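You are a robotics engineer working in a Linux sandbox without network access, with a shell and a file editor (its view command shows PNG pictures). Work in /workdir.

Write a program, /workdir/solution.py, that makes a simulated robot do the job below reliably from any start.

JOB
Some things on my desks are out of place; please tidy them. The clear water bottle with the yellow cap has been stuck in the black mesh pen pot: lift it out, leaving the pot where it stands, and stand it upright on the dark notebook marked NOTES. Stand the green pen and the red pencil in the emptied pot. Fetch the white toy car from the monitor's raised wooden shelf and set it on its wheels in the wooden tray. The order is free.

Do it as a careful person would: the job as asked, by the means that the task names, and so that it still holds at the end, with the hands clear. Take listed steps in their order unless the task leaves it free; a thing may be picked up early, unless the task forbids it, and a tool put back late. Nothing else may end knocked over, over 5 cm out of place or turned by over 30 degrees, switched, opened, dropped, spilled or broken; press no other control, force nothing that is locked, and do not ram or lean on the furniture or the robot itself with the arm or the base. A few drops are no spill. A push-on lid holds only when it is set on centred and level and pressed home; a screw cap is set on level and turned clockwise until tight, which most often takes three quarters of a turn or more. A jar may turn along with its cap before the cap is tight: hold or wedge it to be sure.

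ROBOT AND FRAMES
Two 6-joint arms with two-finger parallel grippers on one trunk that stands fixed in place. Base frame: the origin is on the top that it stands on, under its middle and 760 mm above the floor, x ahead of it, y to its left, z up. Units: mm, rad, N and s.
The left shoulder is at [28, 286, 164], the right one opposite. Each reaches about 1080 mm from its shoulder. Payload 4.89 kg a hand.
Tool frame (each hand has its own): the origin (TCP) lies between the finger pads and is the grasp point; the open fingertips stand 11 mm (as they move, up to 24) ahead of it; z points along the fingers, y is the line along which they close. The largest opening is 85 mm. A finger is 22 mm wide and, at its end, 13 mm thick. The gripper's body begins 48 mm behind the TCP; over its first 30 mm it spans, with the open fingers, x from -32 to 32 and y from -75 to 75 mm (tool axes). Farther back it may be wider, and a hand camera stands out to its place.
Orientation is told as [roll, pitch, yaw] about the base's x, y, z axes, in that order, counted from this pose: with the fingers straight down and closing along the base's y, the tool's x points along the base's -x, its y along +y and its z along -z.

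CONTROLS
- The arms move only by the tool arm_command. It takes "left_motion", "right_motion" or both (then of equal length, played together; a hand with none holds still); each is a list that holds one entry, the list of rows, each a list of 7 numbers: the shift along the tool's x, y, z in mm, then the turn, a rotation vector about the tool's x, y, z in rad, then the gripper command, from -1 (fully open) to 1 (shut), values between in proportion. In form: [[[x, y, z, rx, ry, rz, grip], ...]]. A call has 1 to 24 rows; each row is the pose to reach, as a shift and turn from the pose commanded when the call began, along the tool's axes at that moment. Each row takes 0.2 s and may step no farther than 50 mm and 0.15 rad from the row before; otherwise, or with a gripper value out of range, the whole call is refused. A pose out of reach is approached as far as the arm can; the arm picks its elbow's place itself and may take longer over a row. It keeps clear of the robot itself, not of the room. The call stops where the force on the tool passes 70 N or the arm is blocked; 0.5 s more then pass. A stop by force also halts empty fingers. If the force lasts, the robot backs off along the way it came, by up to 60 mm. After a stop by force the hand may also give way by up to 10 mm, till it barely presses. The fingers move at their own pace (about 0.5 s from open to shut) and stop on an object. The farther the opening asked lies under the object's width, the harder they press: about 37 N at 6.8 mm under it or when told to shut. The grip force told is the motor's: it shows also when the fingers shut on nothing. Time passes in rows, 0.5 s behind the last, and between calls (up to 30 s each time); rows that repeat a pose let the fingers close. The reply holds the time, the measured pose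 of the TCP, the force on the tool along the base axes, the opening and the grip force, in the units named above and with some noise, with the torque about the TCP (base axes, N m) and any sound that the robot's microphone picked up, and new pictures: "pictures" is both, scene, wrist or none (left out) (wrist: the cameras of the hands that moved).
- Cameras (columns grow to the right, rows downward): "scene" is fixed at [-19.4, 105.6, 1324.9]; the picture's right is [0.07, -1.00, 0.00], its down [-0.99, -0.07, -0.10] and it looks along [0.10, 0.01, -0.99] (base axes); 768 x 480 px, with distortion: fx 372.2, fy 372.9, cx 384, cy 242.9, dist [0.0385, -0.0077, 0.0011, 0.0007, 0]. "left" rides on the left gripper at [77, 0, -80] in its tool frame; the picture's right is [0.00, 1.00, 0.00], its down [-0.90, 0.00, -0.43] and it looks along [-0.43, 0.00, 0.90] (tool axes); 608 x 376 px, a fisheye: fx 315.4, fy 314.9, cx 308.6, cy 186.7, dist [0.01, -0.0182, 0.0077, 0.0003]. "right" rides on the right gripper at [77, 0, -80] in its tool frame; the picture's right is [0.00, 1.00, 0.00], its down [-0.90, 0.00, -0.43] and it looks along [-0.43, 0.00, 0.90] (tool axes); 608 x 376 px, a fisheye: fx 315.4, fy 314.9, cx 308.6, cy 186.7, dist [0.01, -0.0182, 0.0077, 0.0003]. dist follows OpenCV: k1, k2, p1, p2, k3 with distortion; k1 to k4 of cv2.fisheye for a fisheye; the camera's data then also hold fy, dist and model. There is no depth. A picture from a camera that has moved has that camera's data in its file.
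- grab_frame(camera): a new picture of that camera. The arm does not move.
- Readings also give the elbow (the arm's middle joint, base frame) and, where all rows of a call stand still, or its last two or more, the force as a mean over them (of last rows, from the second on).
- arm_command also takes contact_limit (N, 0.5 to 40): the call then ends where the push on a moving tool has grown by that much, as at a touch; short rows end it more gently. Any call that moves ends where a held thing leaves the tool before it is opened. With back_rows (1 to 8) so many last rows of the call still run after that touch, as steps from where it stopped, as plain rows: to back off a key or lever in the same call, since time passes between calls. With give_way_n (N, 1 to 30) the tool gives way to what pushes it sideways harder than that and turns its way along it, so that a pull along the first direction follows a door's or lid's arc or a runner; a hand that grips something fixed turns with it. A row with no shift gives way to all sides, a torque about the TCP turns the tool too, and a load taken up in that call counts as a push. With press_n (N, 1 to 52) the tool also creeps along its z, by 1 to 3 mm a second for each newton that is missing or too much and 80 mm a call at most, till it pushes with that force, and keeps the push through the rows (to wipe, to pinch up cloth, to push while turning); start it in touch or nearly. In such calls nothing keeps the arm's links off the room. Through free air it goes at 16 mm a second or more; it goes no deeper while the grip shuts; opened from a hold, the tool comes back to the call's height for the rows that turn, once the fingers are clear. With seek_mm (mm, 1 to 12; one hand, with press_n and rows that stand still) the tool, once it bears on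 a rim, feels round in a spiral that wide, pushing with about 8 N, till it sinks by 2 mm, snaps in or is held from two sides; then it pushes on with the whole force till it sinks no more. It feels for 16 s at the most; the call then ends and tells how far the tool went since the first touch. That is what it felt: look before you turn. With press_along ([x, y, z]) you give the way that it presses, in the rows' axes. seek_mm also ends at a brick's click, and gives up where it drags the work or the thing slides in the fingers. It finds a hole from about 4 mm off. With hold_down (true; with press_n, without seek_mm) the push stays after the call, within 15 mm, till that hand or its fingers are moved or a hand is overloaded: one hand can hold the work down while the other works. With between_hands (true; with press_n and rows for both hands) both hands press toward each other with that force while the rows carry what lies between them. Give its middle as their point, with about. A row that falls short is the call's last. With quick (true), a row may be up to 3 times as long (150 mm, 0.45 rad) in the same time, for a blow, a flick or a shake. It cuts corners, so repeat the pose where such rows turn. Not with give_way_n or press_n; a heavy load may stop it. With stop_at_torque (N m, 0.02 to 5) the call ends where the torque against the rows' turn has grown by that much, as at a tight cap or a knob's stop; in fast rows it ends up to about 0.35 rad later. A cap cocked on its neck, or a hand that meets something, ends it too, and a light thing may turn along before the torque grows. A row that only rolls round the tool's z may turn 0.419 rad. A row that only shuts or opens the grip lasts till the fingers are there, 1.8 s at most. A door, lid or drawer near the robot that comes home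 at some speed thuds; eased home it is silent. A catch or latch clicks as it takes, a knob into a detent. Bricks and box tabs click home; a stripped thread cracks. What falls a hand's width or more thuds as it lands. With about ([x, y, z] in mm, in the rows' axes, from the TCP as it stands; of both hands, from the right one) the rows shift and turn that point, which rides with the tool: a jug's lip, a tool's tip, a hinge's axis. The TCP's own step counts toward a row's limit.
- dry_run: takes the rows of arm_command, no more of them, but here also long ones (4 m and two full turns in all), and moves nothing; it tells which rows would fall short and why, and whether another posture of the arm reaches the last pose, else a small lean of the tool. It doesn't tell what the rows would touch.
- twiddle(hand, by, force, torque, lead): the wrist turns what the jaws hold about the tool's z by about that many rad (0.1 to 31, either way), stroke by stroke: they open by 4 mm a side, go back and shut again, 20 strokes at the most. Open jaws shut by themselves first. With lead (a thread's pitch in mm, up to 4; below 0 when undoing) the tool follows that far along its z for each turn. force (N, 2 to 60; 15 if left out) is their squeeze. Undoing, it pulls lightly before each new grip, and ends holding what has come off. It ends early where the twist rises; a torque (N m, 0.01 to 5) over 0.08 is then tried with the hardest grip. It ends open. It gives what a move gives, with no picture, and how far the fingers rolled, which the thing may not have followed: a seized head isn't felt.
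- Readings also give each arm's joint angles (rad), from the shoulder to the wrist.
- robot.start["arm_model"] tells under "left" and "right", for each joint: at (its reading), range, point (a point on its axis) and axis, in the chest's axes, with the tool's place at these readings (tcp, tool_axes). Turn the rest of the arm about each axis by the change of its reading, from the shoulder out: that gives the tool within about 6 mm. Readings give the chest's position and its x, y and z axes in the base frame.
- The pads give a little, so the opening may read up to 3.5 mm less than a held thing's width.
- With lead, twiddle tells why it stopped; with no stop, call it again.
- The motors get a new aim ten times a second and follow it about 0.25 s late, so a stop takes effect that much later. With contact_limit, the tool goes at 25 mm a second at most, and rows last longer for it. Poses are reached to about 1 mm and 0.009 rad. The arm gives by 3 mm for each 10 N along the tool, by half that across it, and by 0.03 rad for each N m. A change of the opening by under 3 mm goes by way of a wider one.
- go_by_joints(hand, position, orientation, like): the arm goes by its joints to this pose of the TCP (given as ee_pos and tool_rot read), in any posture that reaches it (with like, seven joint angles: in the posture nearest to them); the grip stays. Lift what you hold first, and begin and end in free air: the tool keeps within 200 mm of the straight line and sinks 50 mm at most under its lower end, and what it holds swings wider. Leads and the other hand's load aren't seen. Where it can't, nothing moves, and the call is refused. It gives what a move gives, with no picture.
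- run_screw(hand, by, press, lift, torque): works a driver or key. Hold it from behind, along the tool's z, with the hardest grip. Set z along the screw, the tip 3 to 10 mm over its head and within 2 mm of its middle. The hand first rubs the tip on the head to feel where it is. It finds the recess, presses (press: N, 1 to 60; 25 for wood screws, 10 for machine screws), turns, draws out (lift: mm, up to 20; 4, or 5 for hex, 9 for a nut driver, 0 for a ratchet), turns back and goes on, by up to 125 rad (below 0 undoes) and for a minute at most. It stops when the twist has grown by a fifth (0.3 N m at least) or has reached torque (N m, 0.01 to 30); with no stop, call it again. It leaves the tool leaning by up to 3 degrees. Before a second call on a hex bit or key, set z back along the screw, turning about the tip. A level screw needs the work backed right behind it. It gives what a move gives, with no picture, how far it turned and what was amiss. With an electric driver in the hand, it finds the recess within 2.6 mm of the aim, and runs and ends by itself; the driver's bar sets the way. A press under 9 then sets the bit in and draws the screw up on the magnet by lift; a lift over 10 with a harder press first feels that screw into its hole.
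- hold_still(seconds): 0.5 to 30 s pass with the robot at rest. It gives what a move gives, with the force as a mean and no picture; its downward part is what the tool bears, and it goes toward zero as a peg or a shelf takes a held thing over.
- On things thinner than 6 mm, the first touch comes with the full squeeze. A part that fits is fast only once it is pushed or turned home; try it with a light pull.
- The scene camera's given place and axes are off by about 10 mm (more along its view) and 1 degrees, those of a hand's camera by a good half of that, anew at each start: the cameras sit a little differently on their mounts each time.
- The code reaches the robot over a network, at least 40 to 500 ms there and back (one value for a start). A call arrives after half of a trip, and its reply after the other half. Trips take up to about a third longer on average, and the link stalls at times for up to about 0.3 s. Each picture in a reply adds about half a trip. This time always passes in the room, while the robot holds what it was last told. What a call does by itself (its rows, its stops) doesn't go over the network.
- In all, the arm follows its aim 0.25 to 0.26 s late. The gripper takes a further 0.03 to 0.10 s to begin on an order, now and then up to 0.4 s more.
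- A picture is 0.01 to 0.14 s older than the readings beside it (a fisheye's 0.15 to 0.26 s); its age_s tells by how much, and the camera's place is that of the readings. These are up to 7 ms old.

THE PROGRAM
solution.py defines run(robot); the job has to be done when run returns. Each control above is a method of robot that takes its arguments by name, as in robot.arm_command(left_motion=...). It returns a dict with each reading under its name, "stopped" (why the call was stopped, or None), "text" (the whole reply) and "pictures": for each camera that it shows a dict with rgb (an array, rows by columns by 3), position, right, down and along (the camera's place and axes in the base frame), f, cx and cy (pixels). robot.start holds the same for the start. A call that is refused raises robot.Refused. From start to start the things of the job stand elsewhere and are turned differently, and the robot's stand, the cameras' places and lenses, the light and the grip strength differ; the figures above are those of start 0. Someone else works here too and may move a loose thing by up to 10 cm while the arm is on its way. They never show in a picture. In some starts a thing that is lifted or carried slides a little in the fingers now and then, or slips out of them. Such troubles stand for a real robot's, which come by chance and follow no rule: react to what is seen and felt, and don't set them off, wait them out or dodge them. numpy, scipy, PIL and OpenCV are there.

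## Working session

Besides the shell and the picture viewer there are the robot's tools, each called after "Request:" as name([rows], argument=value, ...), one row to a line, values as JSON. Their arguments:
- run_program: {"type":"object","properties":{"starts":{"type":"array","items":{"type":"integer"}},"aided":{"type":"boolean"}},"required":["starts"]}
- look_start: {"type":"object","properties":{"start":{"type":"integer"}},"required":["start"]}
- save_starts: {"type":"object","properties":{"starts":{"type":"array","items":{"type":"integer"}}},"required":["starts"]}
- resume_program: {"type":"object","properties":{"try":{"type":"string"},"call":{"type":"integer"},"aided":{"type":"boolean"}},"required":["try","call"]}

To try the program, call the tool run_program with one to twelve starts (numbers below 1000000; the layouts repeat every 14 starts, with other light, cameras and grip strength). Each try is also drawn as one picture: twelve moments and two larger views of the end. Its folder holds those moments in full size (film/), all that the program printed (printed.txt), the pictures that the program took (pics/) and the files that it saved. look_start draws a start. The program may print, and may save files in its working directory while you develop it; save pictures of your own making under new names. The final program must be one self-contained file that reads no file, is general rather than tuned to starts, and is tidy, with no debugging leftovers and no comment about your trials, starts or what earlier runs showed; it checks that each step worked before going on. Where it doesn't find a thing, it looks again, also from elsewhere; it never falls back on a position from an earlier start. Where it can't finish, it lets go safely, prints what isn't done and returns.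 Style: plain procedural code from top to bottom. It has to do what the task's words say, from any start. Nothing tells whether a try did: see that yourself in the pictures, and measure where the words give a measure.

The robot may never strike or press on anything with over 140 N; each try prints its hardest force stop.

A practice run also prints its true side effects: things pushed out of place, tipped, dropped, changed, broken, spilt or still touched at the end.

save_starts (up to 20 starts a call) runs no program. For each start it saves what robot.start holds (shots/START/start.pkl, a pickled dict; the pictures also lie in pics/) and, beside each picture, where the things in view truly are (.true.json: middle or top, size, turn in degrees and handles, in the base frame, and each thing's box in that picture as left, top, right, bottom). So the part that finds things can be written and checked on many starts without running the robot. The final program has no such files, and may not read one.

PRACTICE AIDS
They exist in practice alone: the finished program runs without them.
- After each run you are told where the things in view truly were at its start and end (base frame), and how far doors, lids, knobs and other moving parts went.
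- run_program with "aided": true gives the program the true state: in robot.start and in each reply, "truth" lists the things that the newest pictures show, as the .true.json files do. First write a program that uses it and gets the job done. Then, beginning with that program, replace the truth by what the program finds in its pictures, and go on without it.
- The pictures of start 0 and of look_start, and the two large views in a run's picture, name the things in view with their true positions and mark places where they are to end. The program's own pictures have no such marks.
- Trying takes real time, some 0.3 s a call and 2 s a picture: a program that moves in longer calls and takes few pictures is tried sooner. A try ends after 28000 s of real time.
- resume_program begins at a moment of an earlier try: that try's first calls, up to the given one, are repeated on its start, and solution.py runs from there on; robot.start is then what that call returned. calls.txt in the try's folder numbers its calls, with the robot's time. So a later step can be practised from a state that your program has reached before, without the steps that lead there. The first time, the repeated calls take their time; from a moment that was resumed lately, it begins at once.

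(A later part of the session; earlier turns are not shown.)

View /tmp/m47a.png

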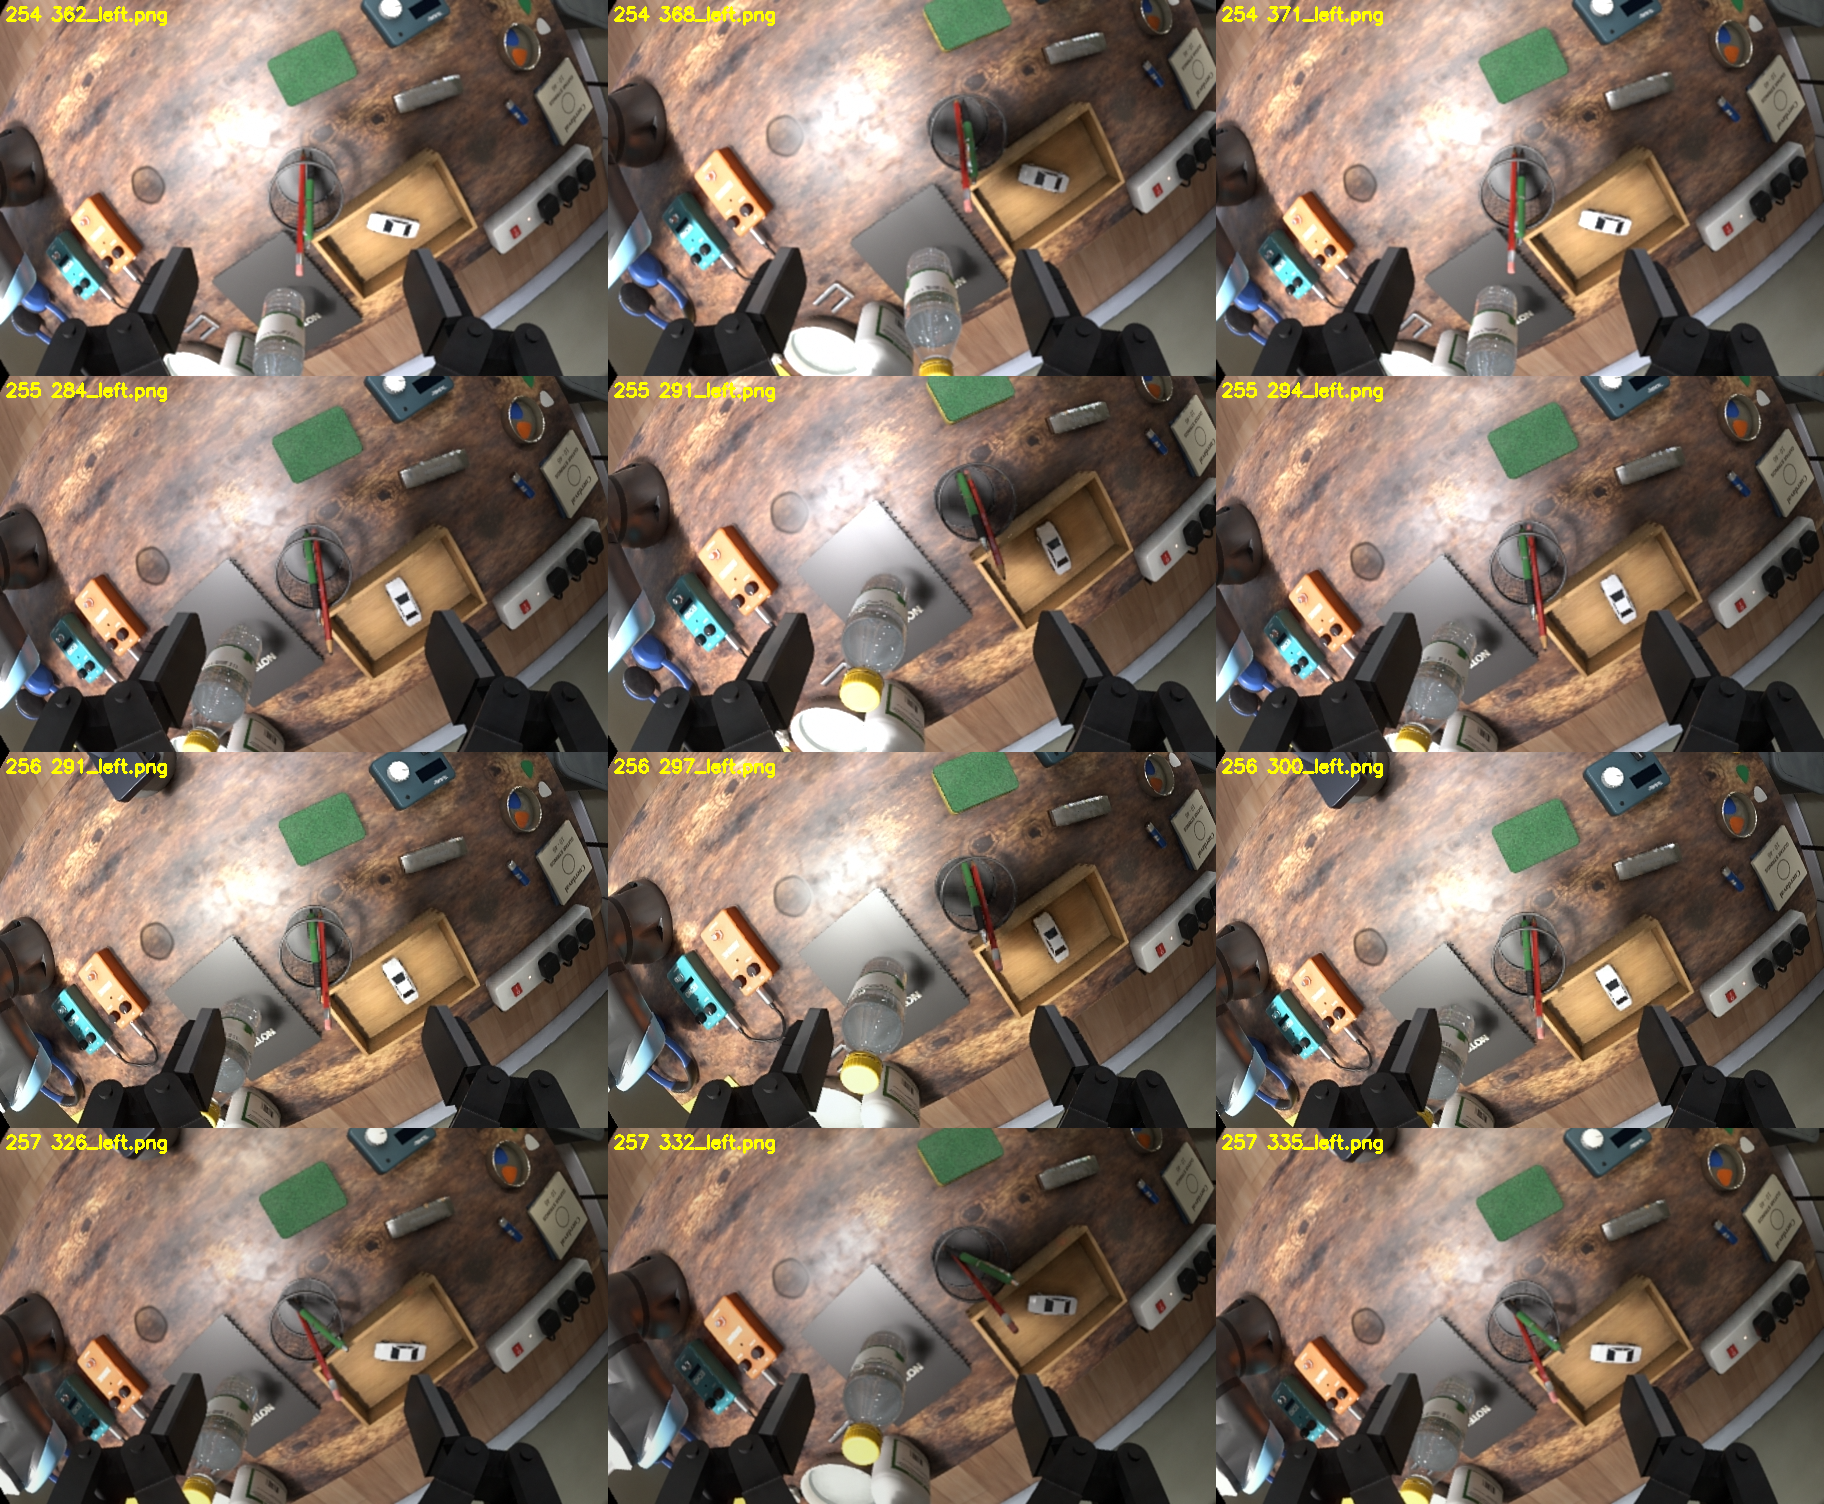

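View /tmp/m47b.png

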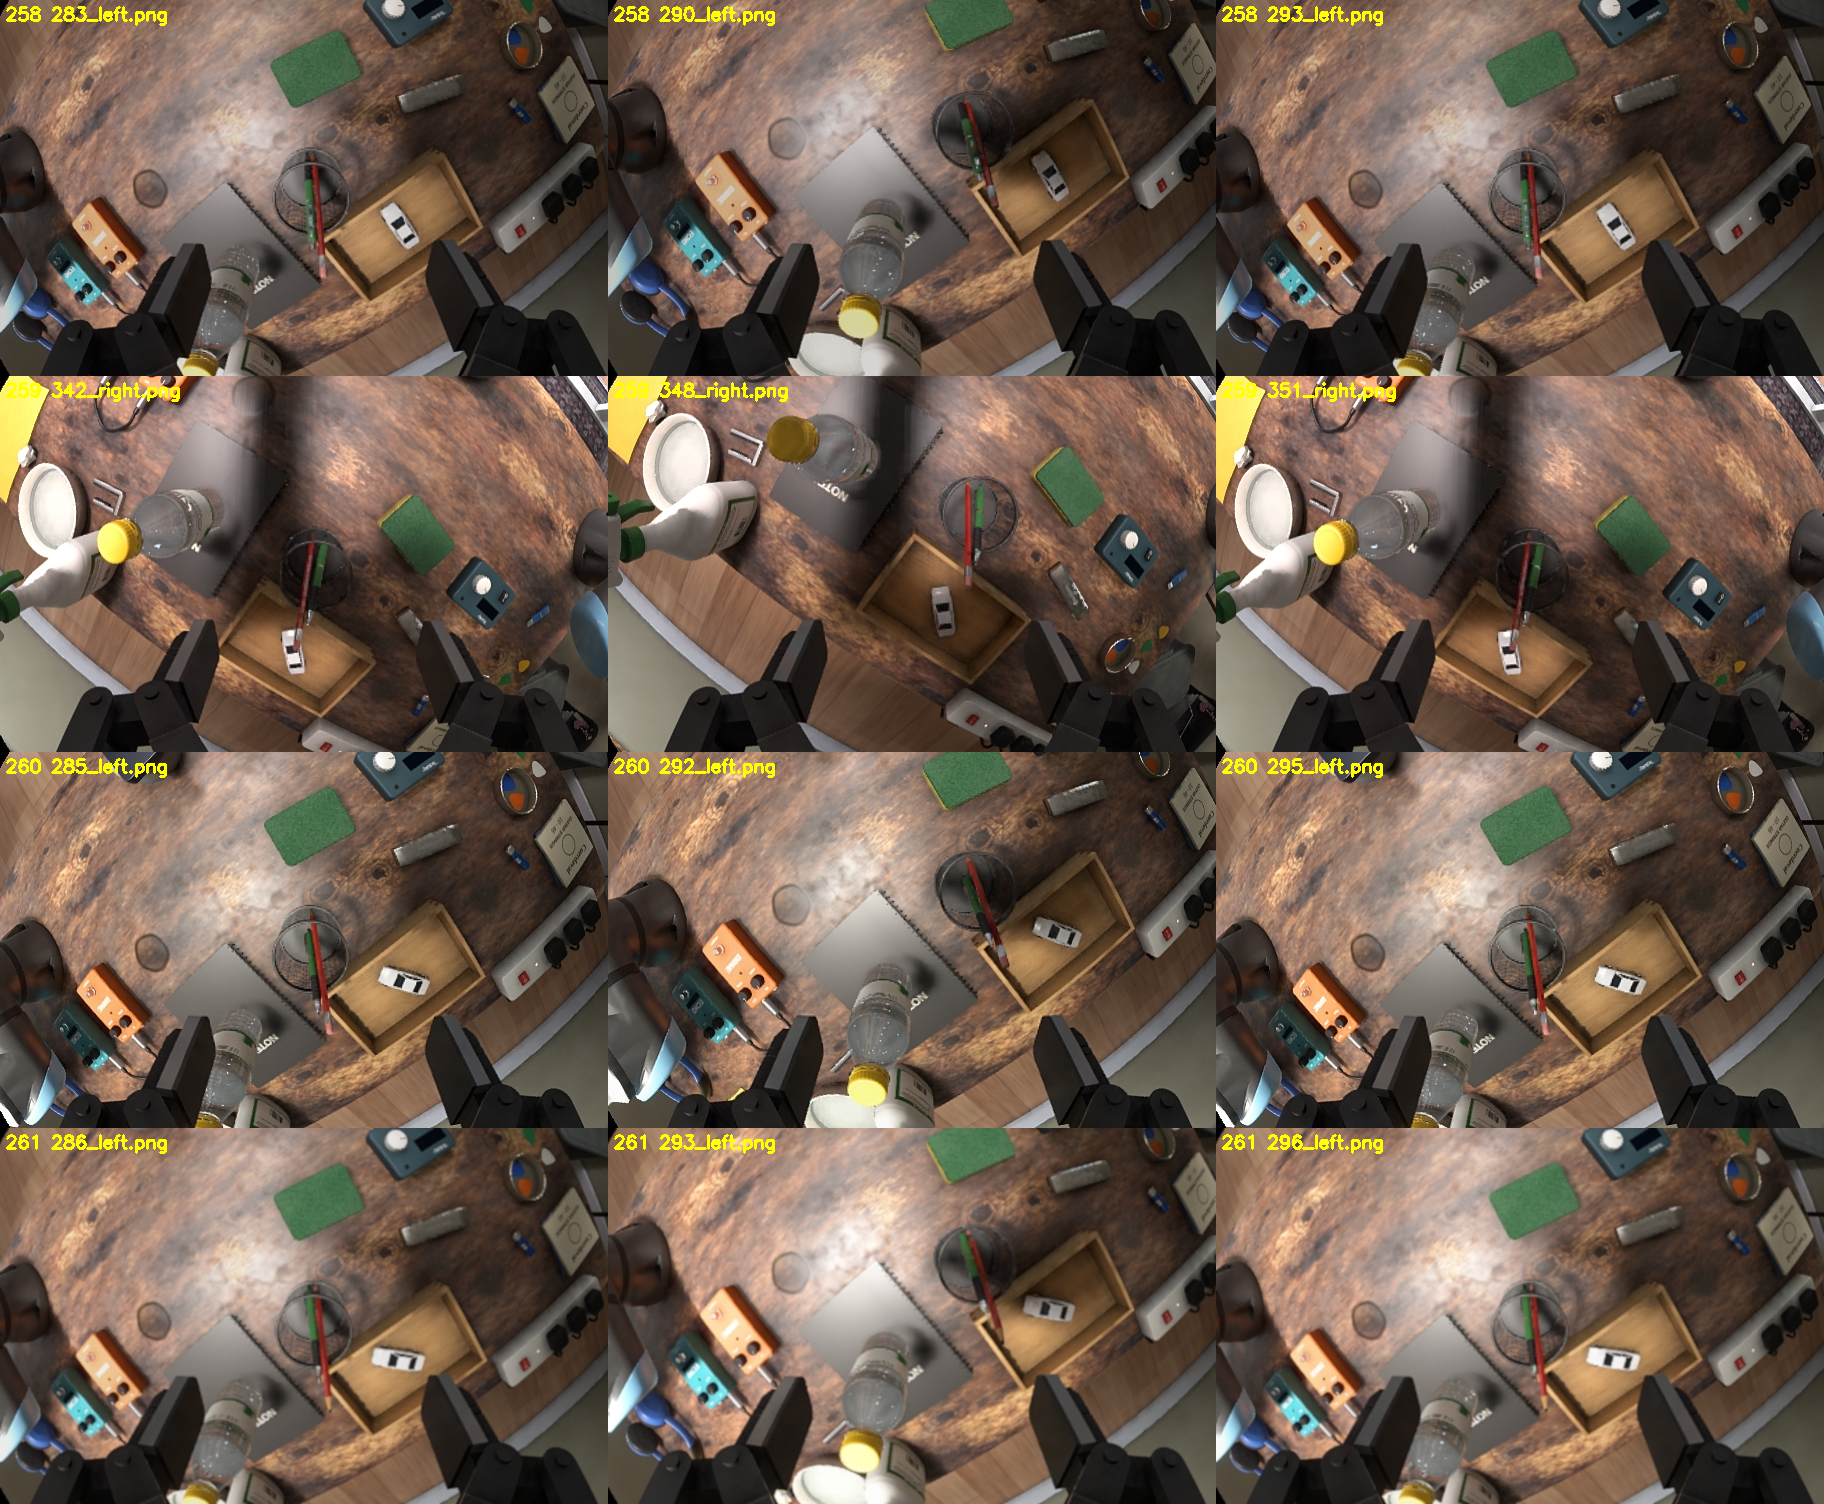

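View /tmp/m47c.png

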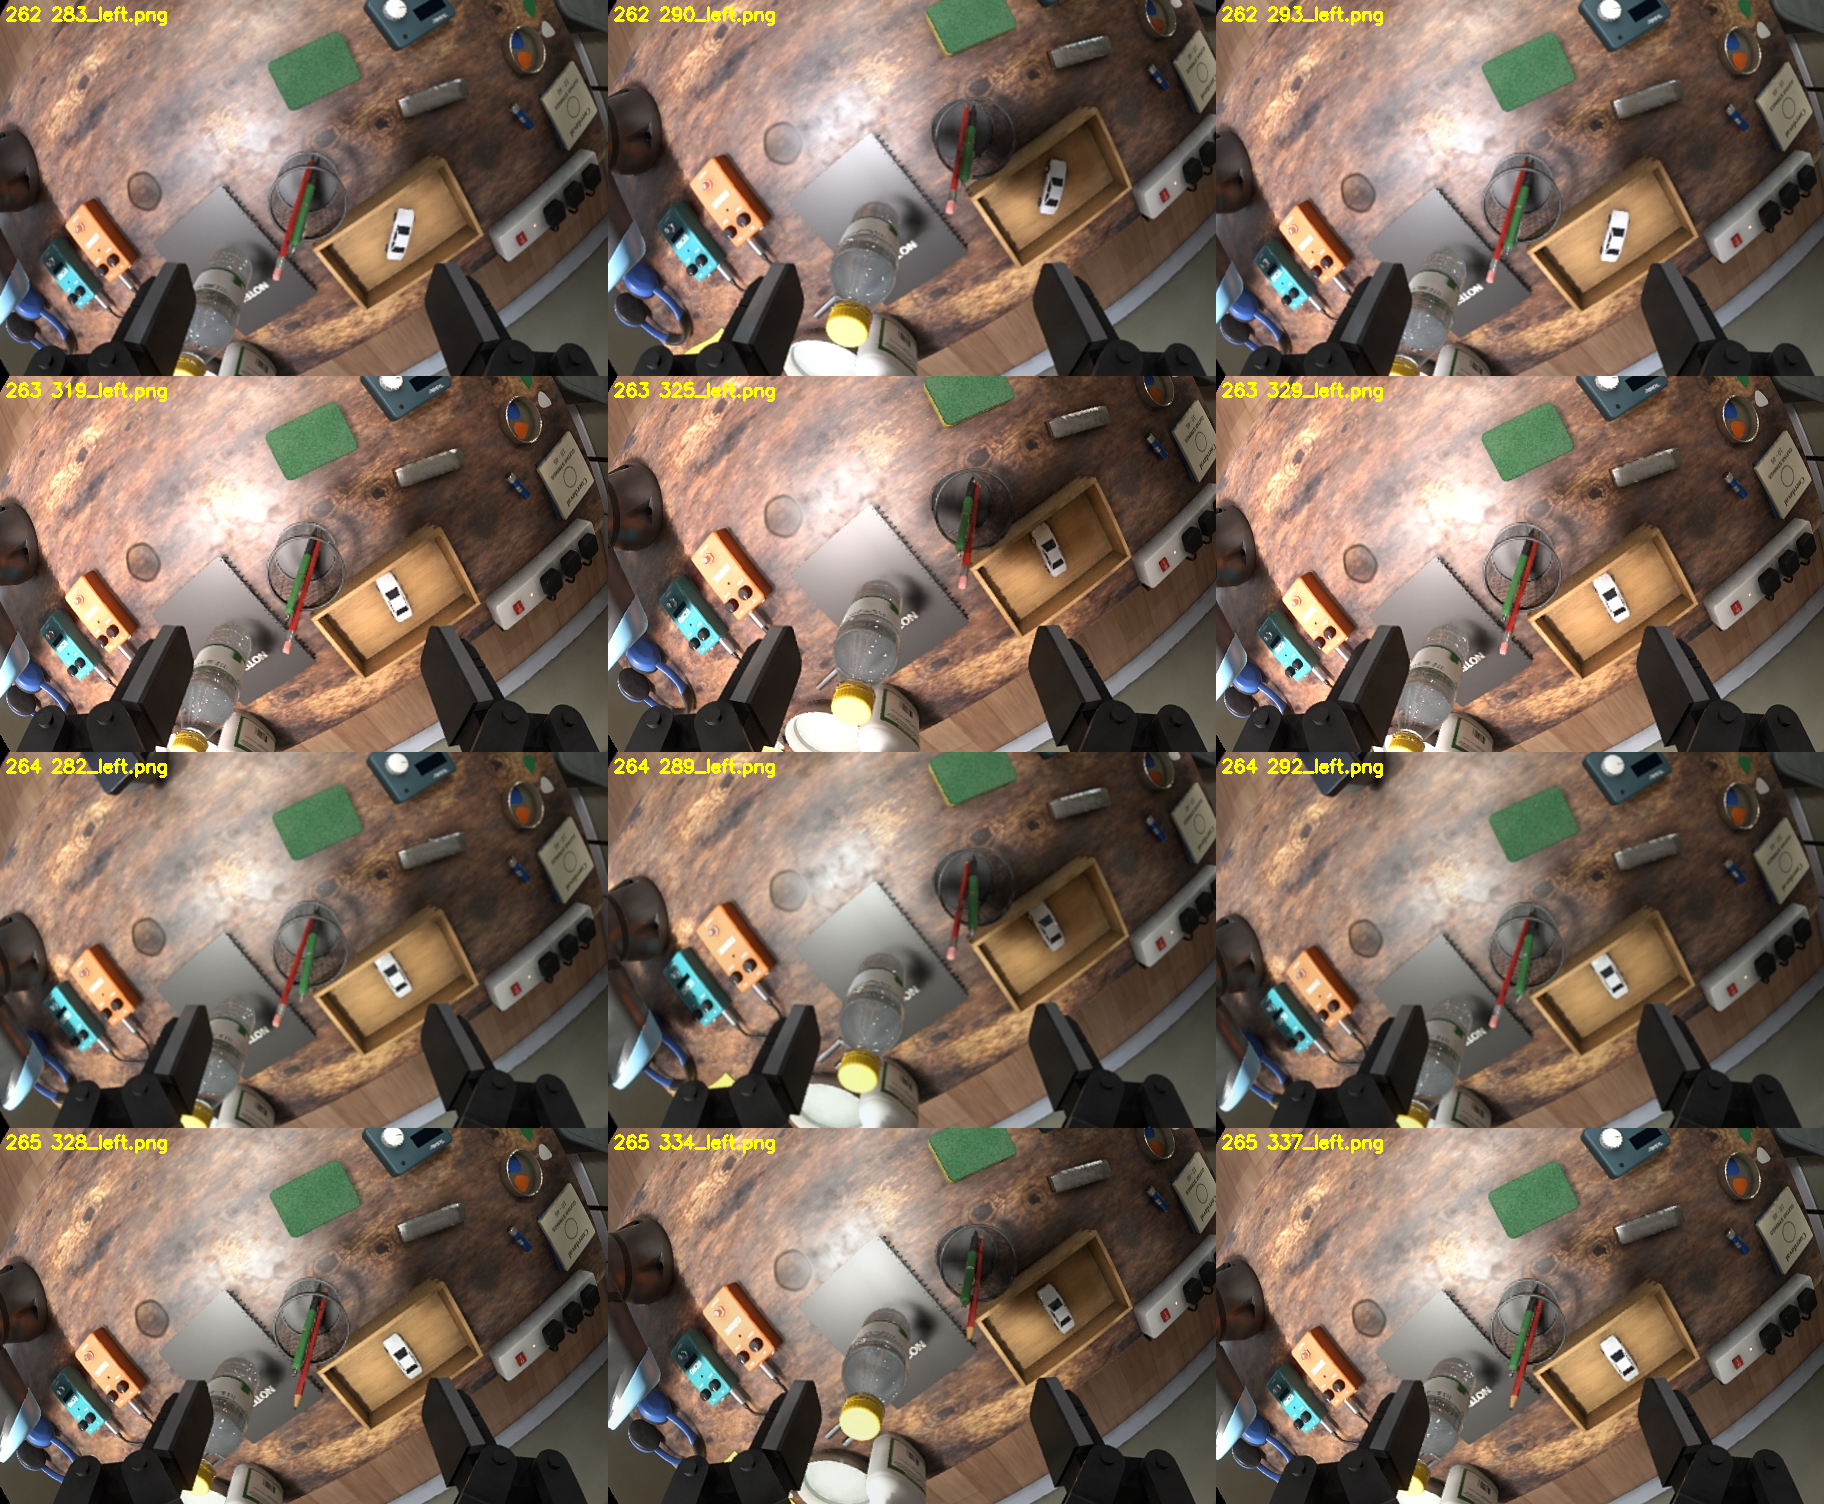

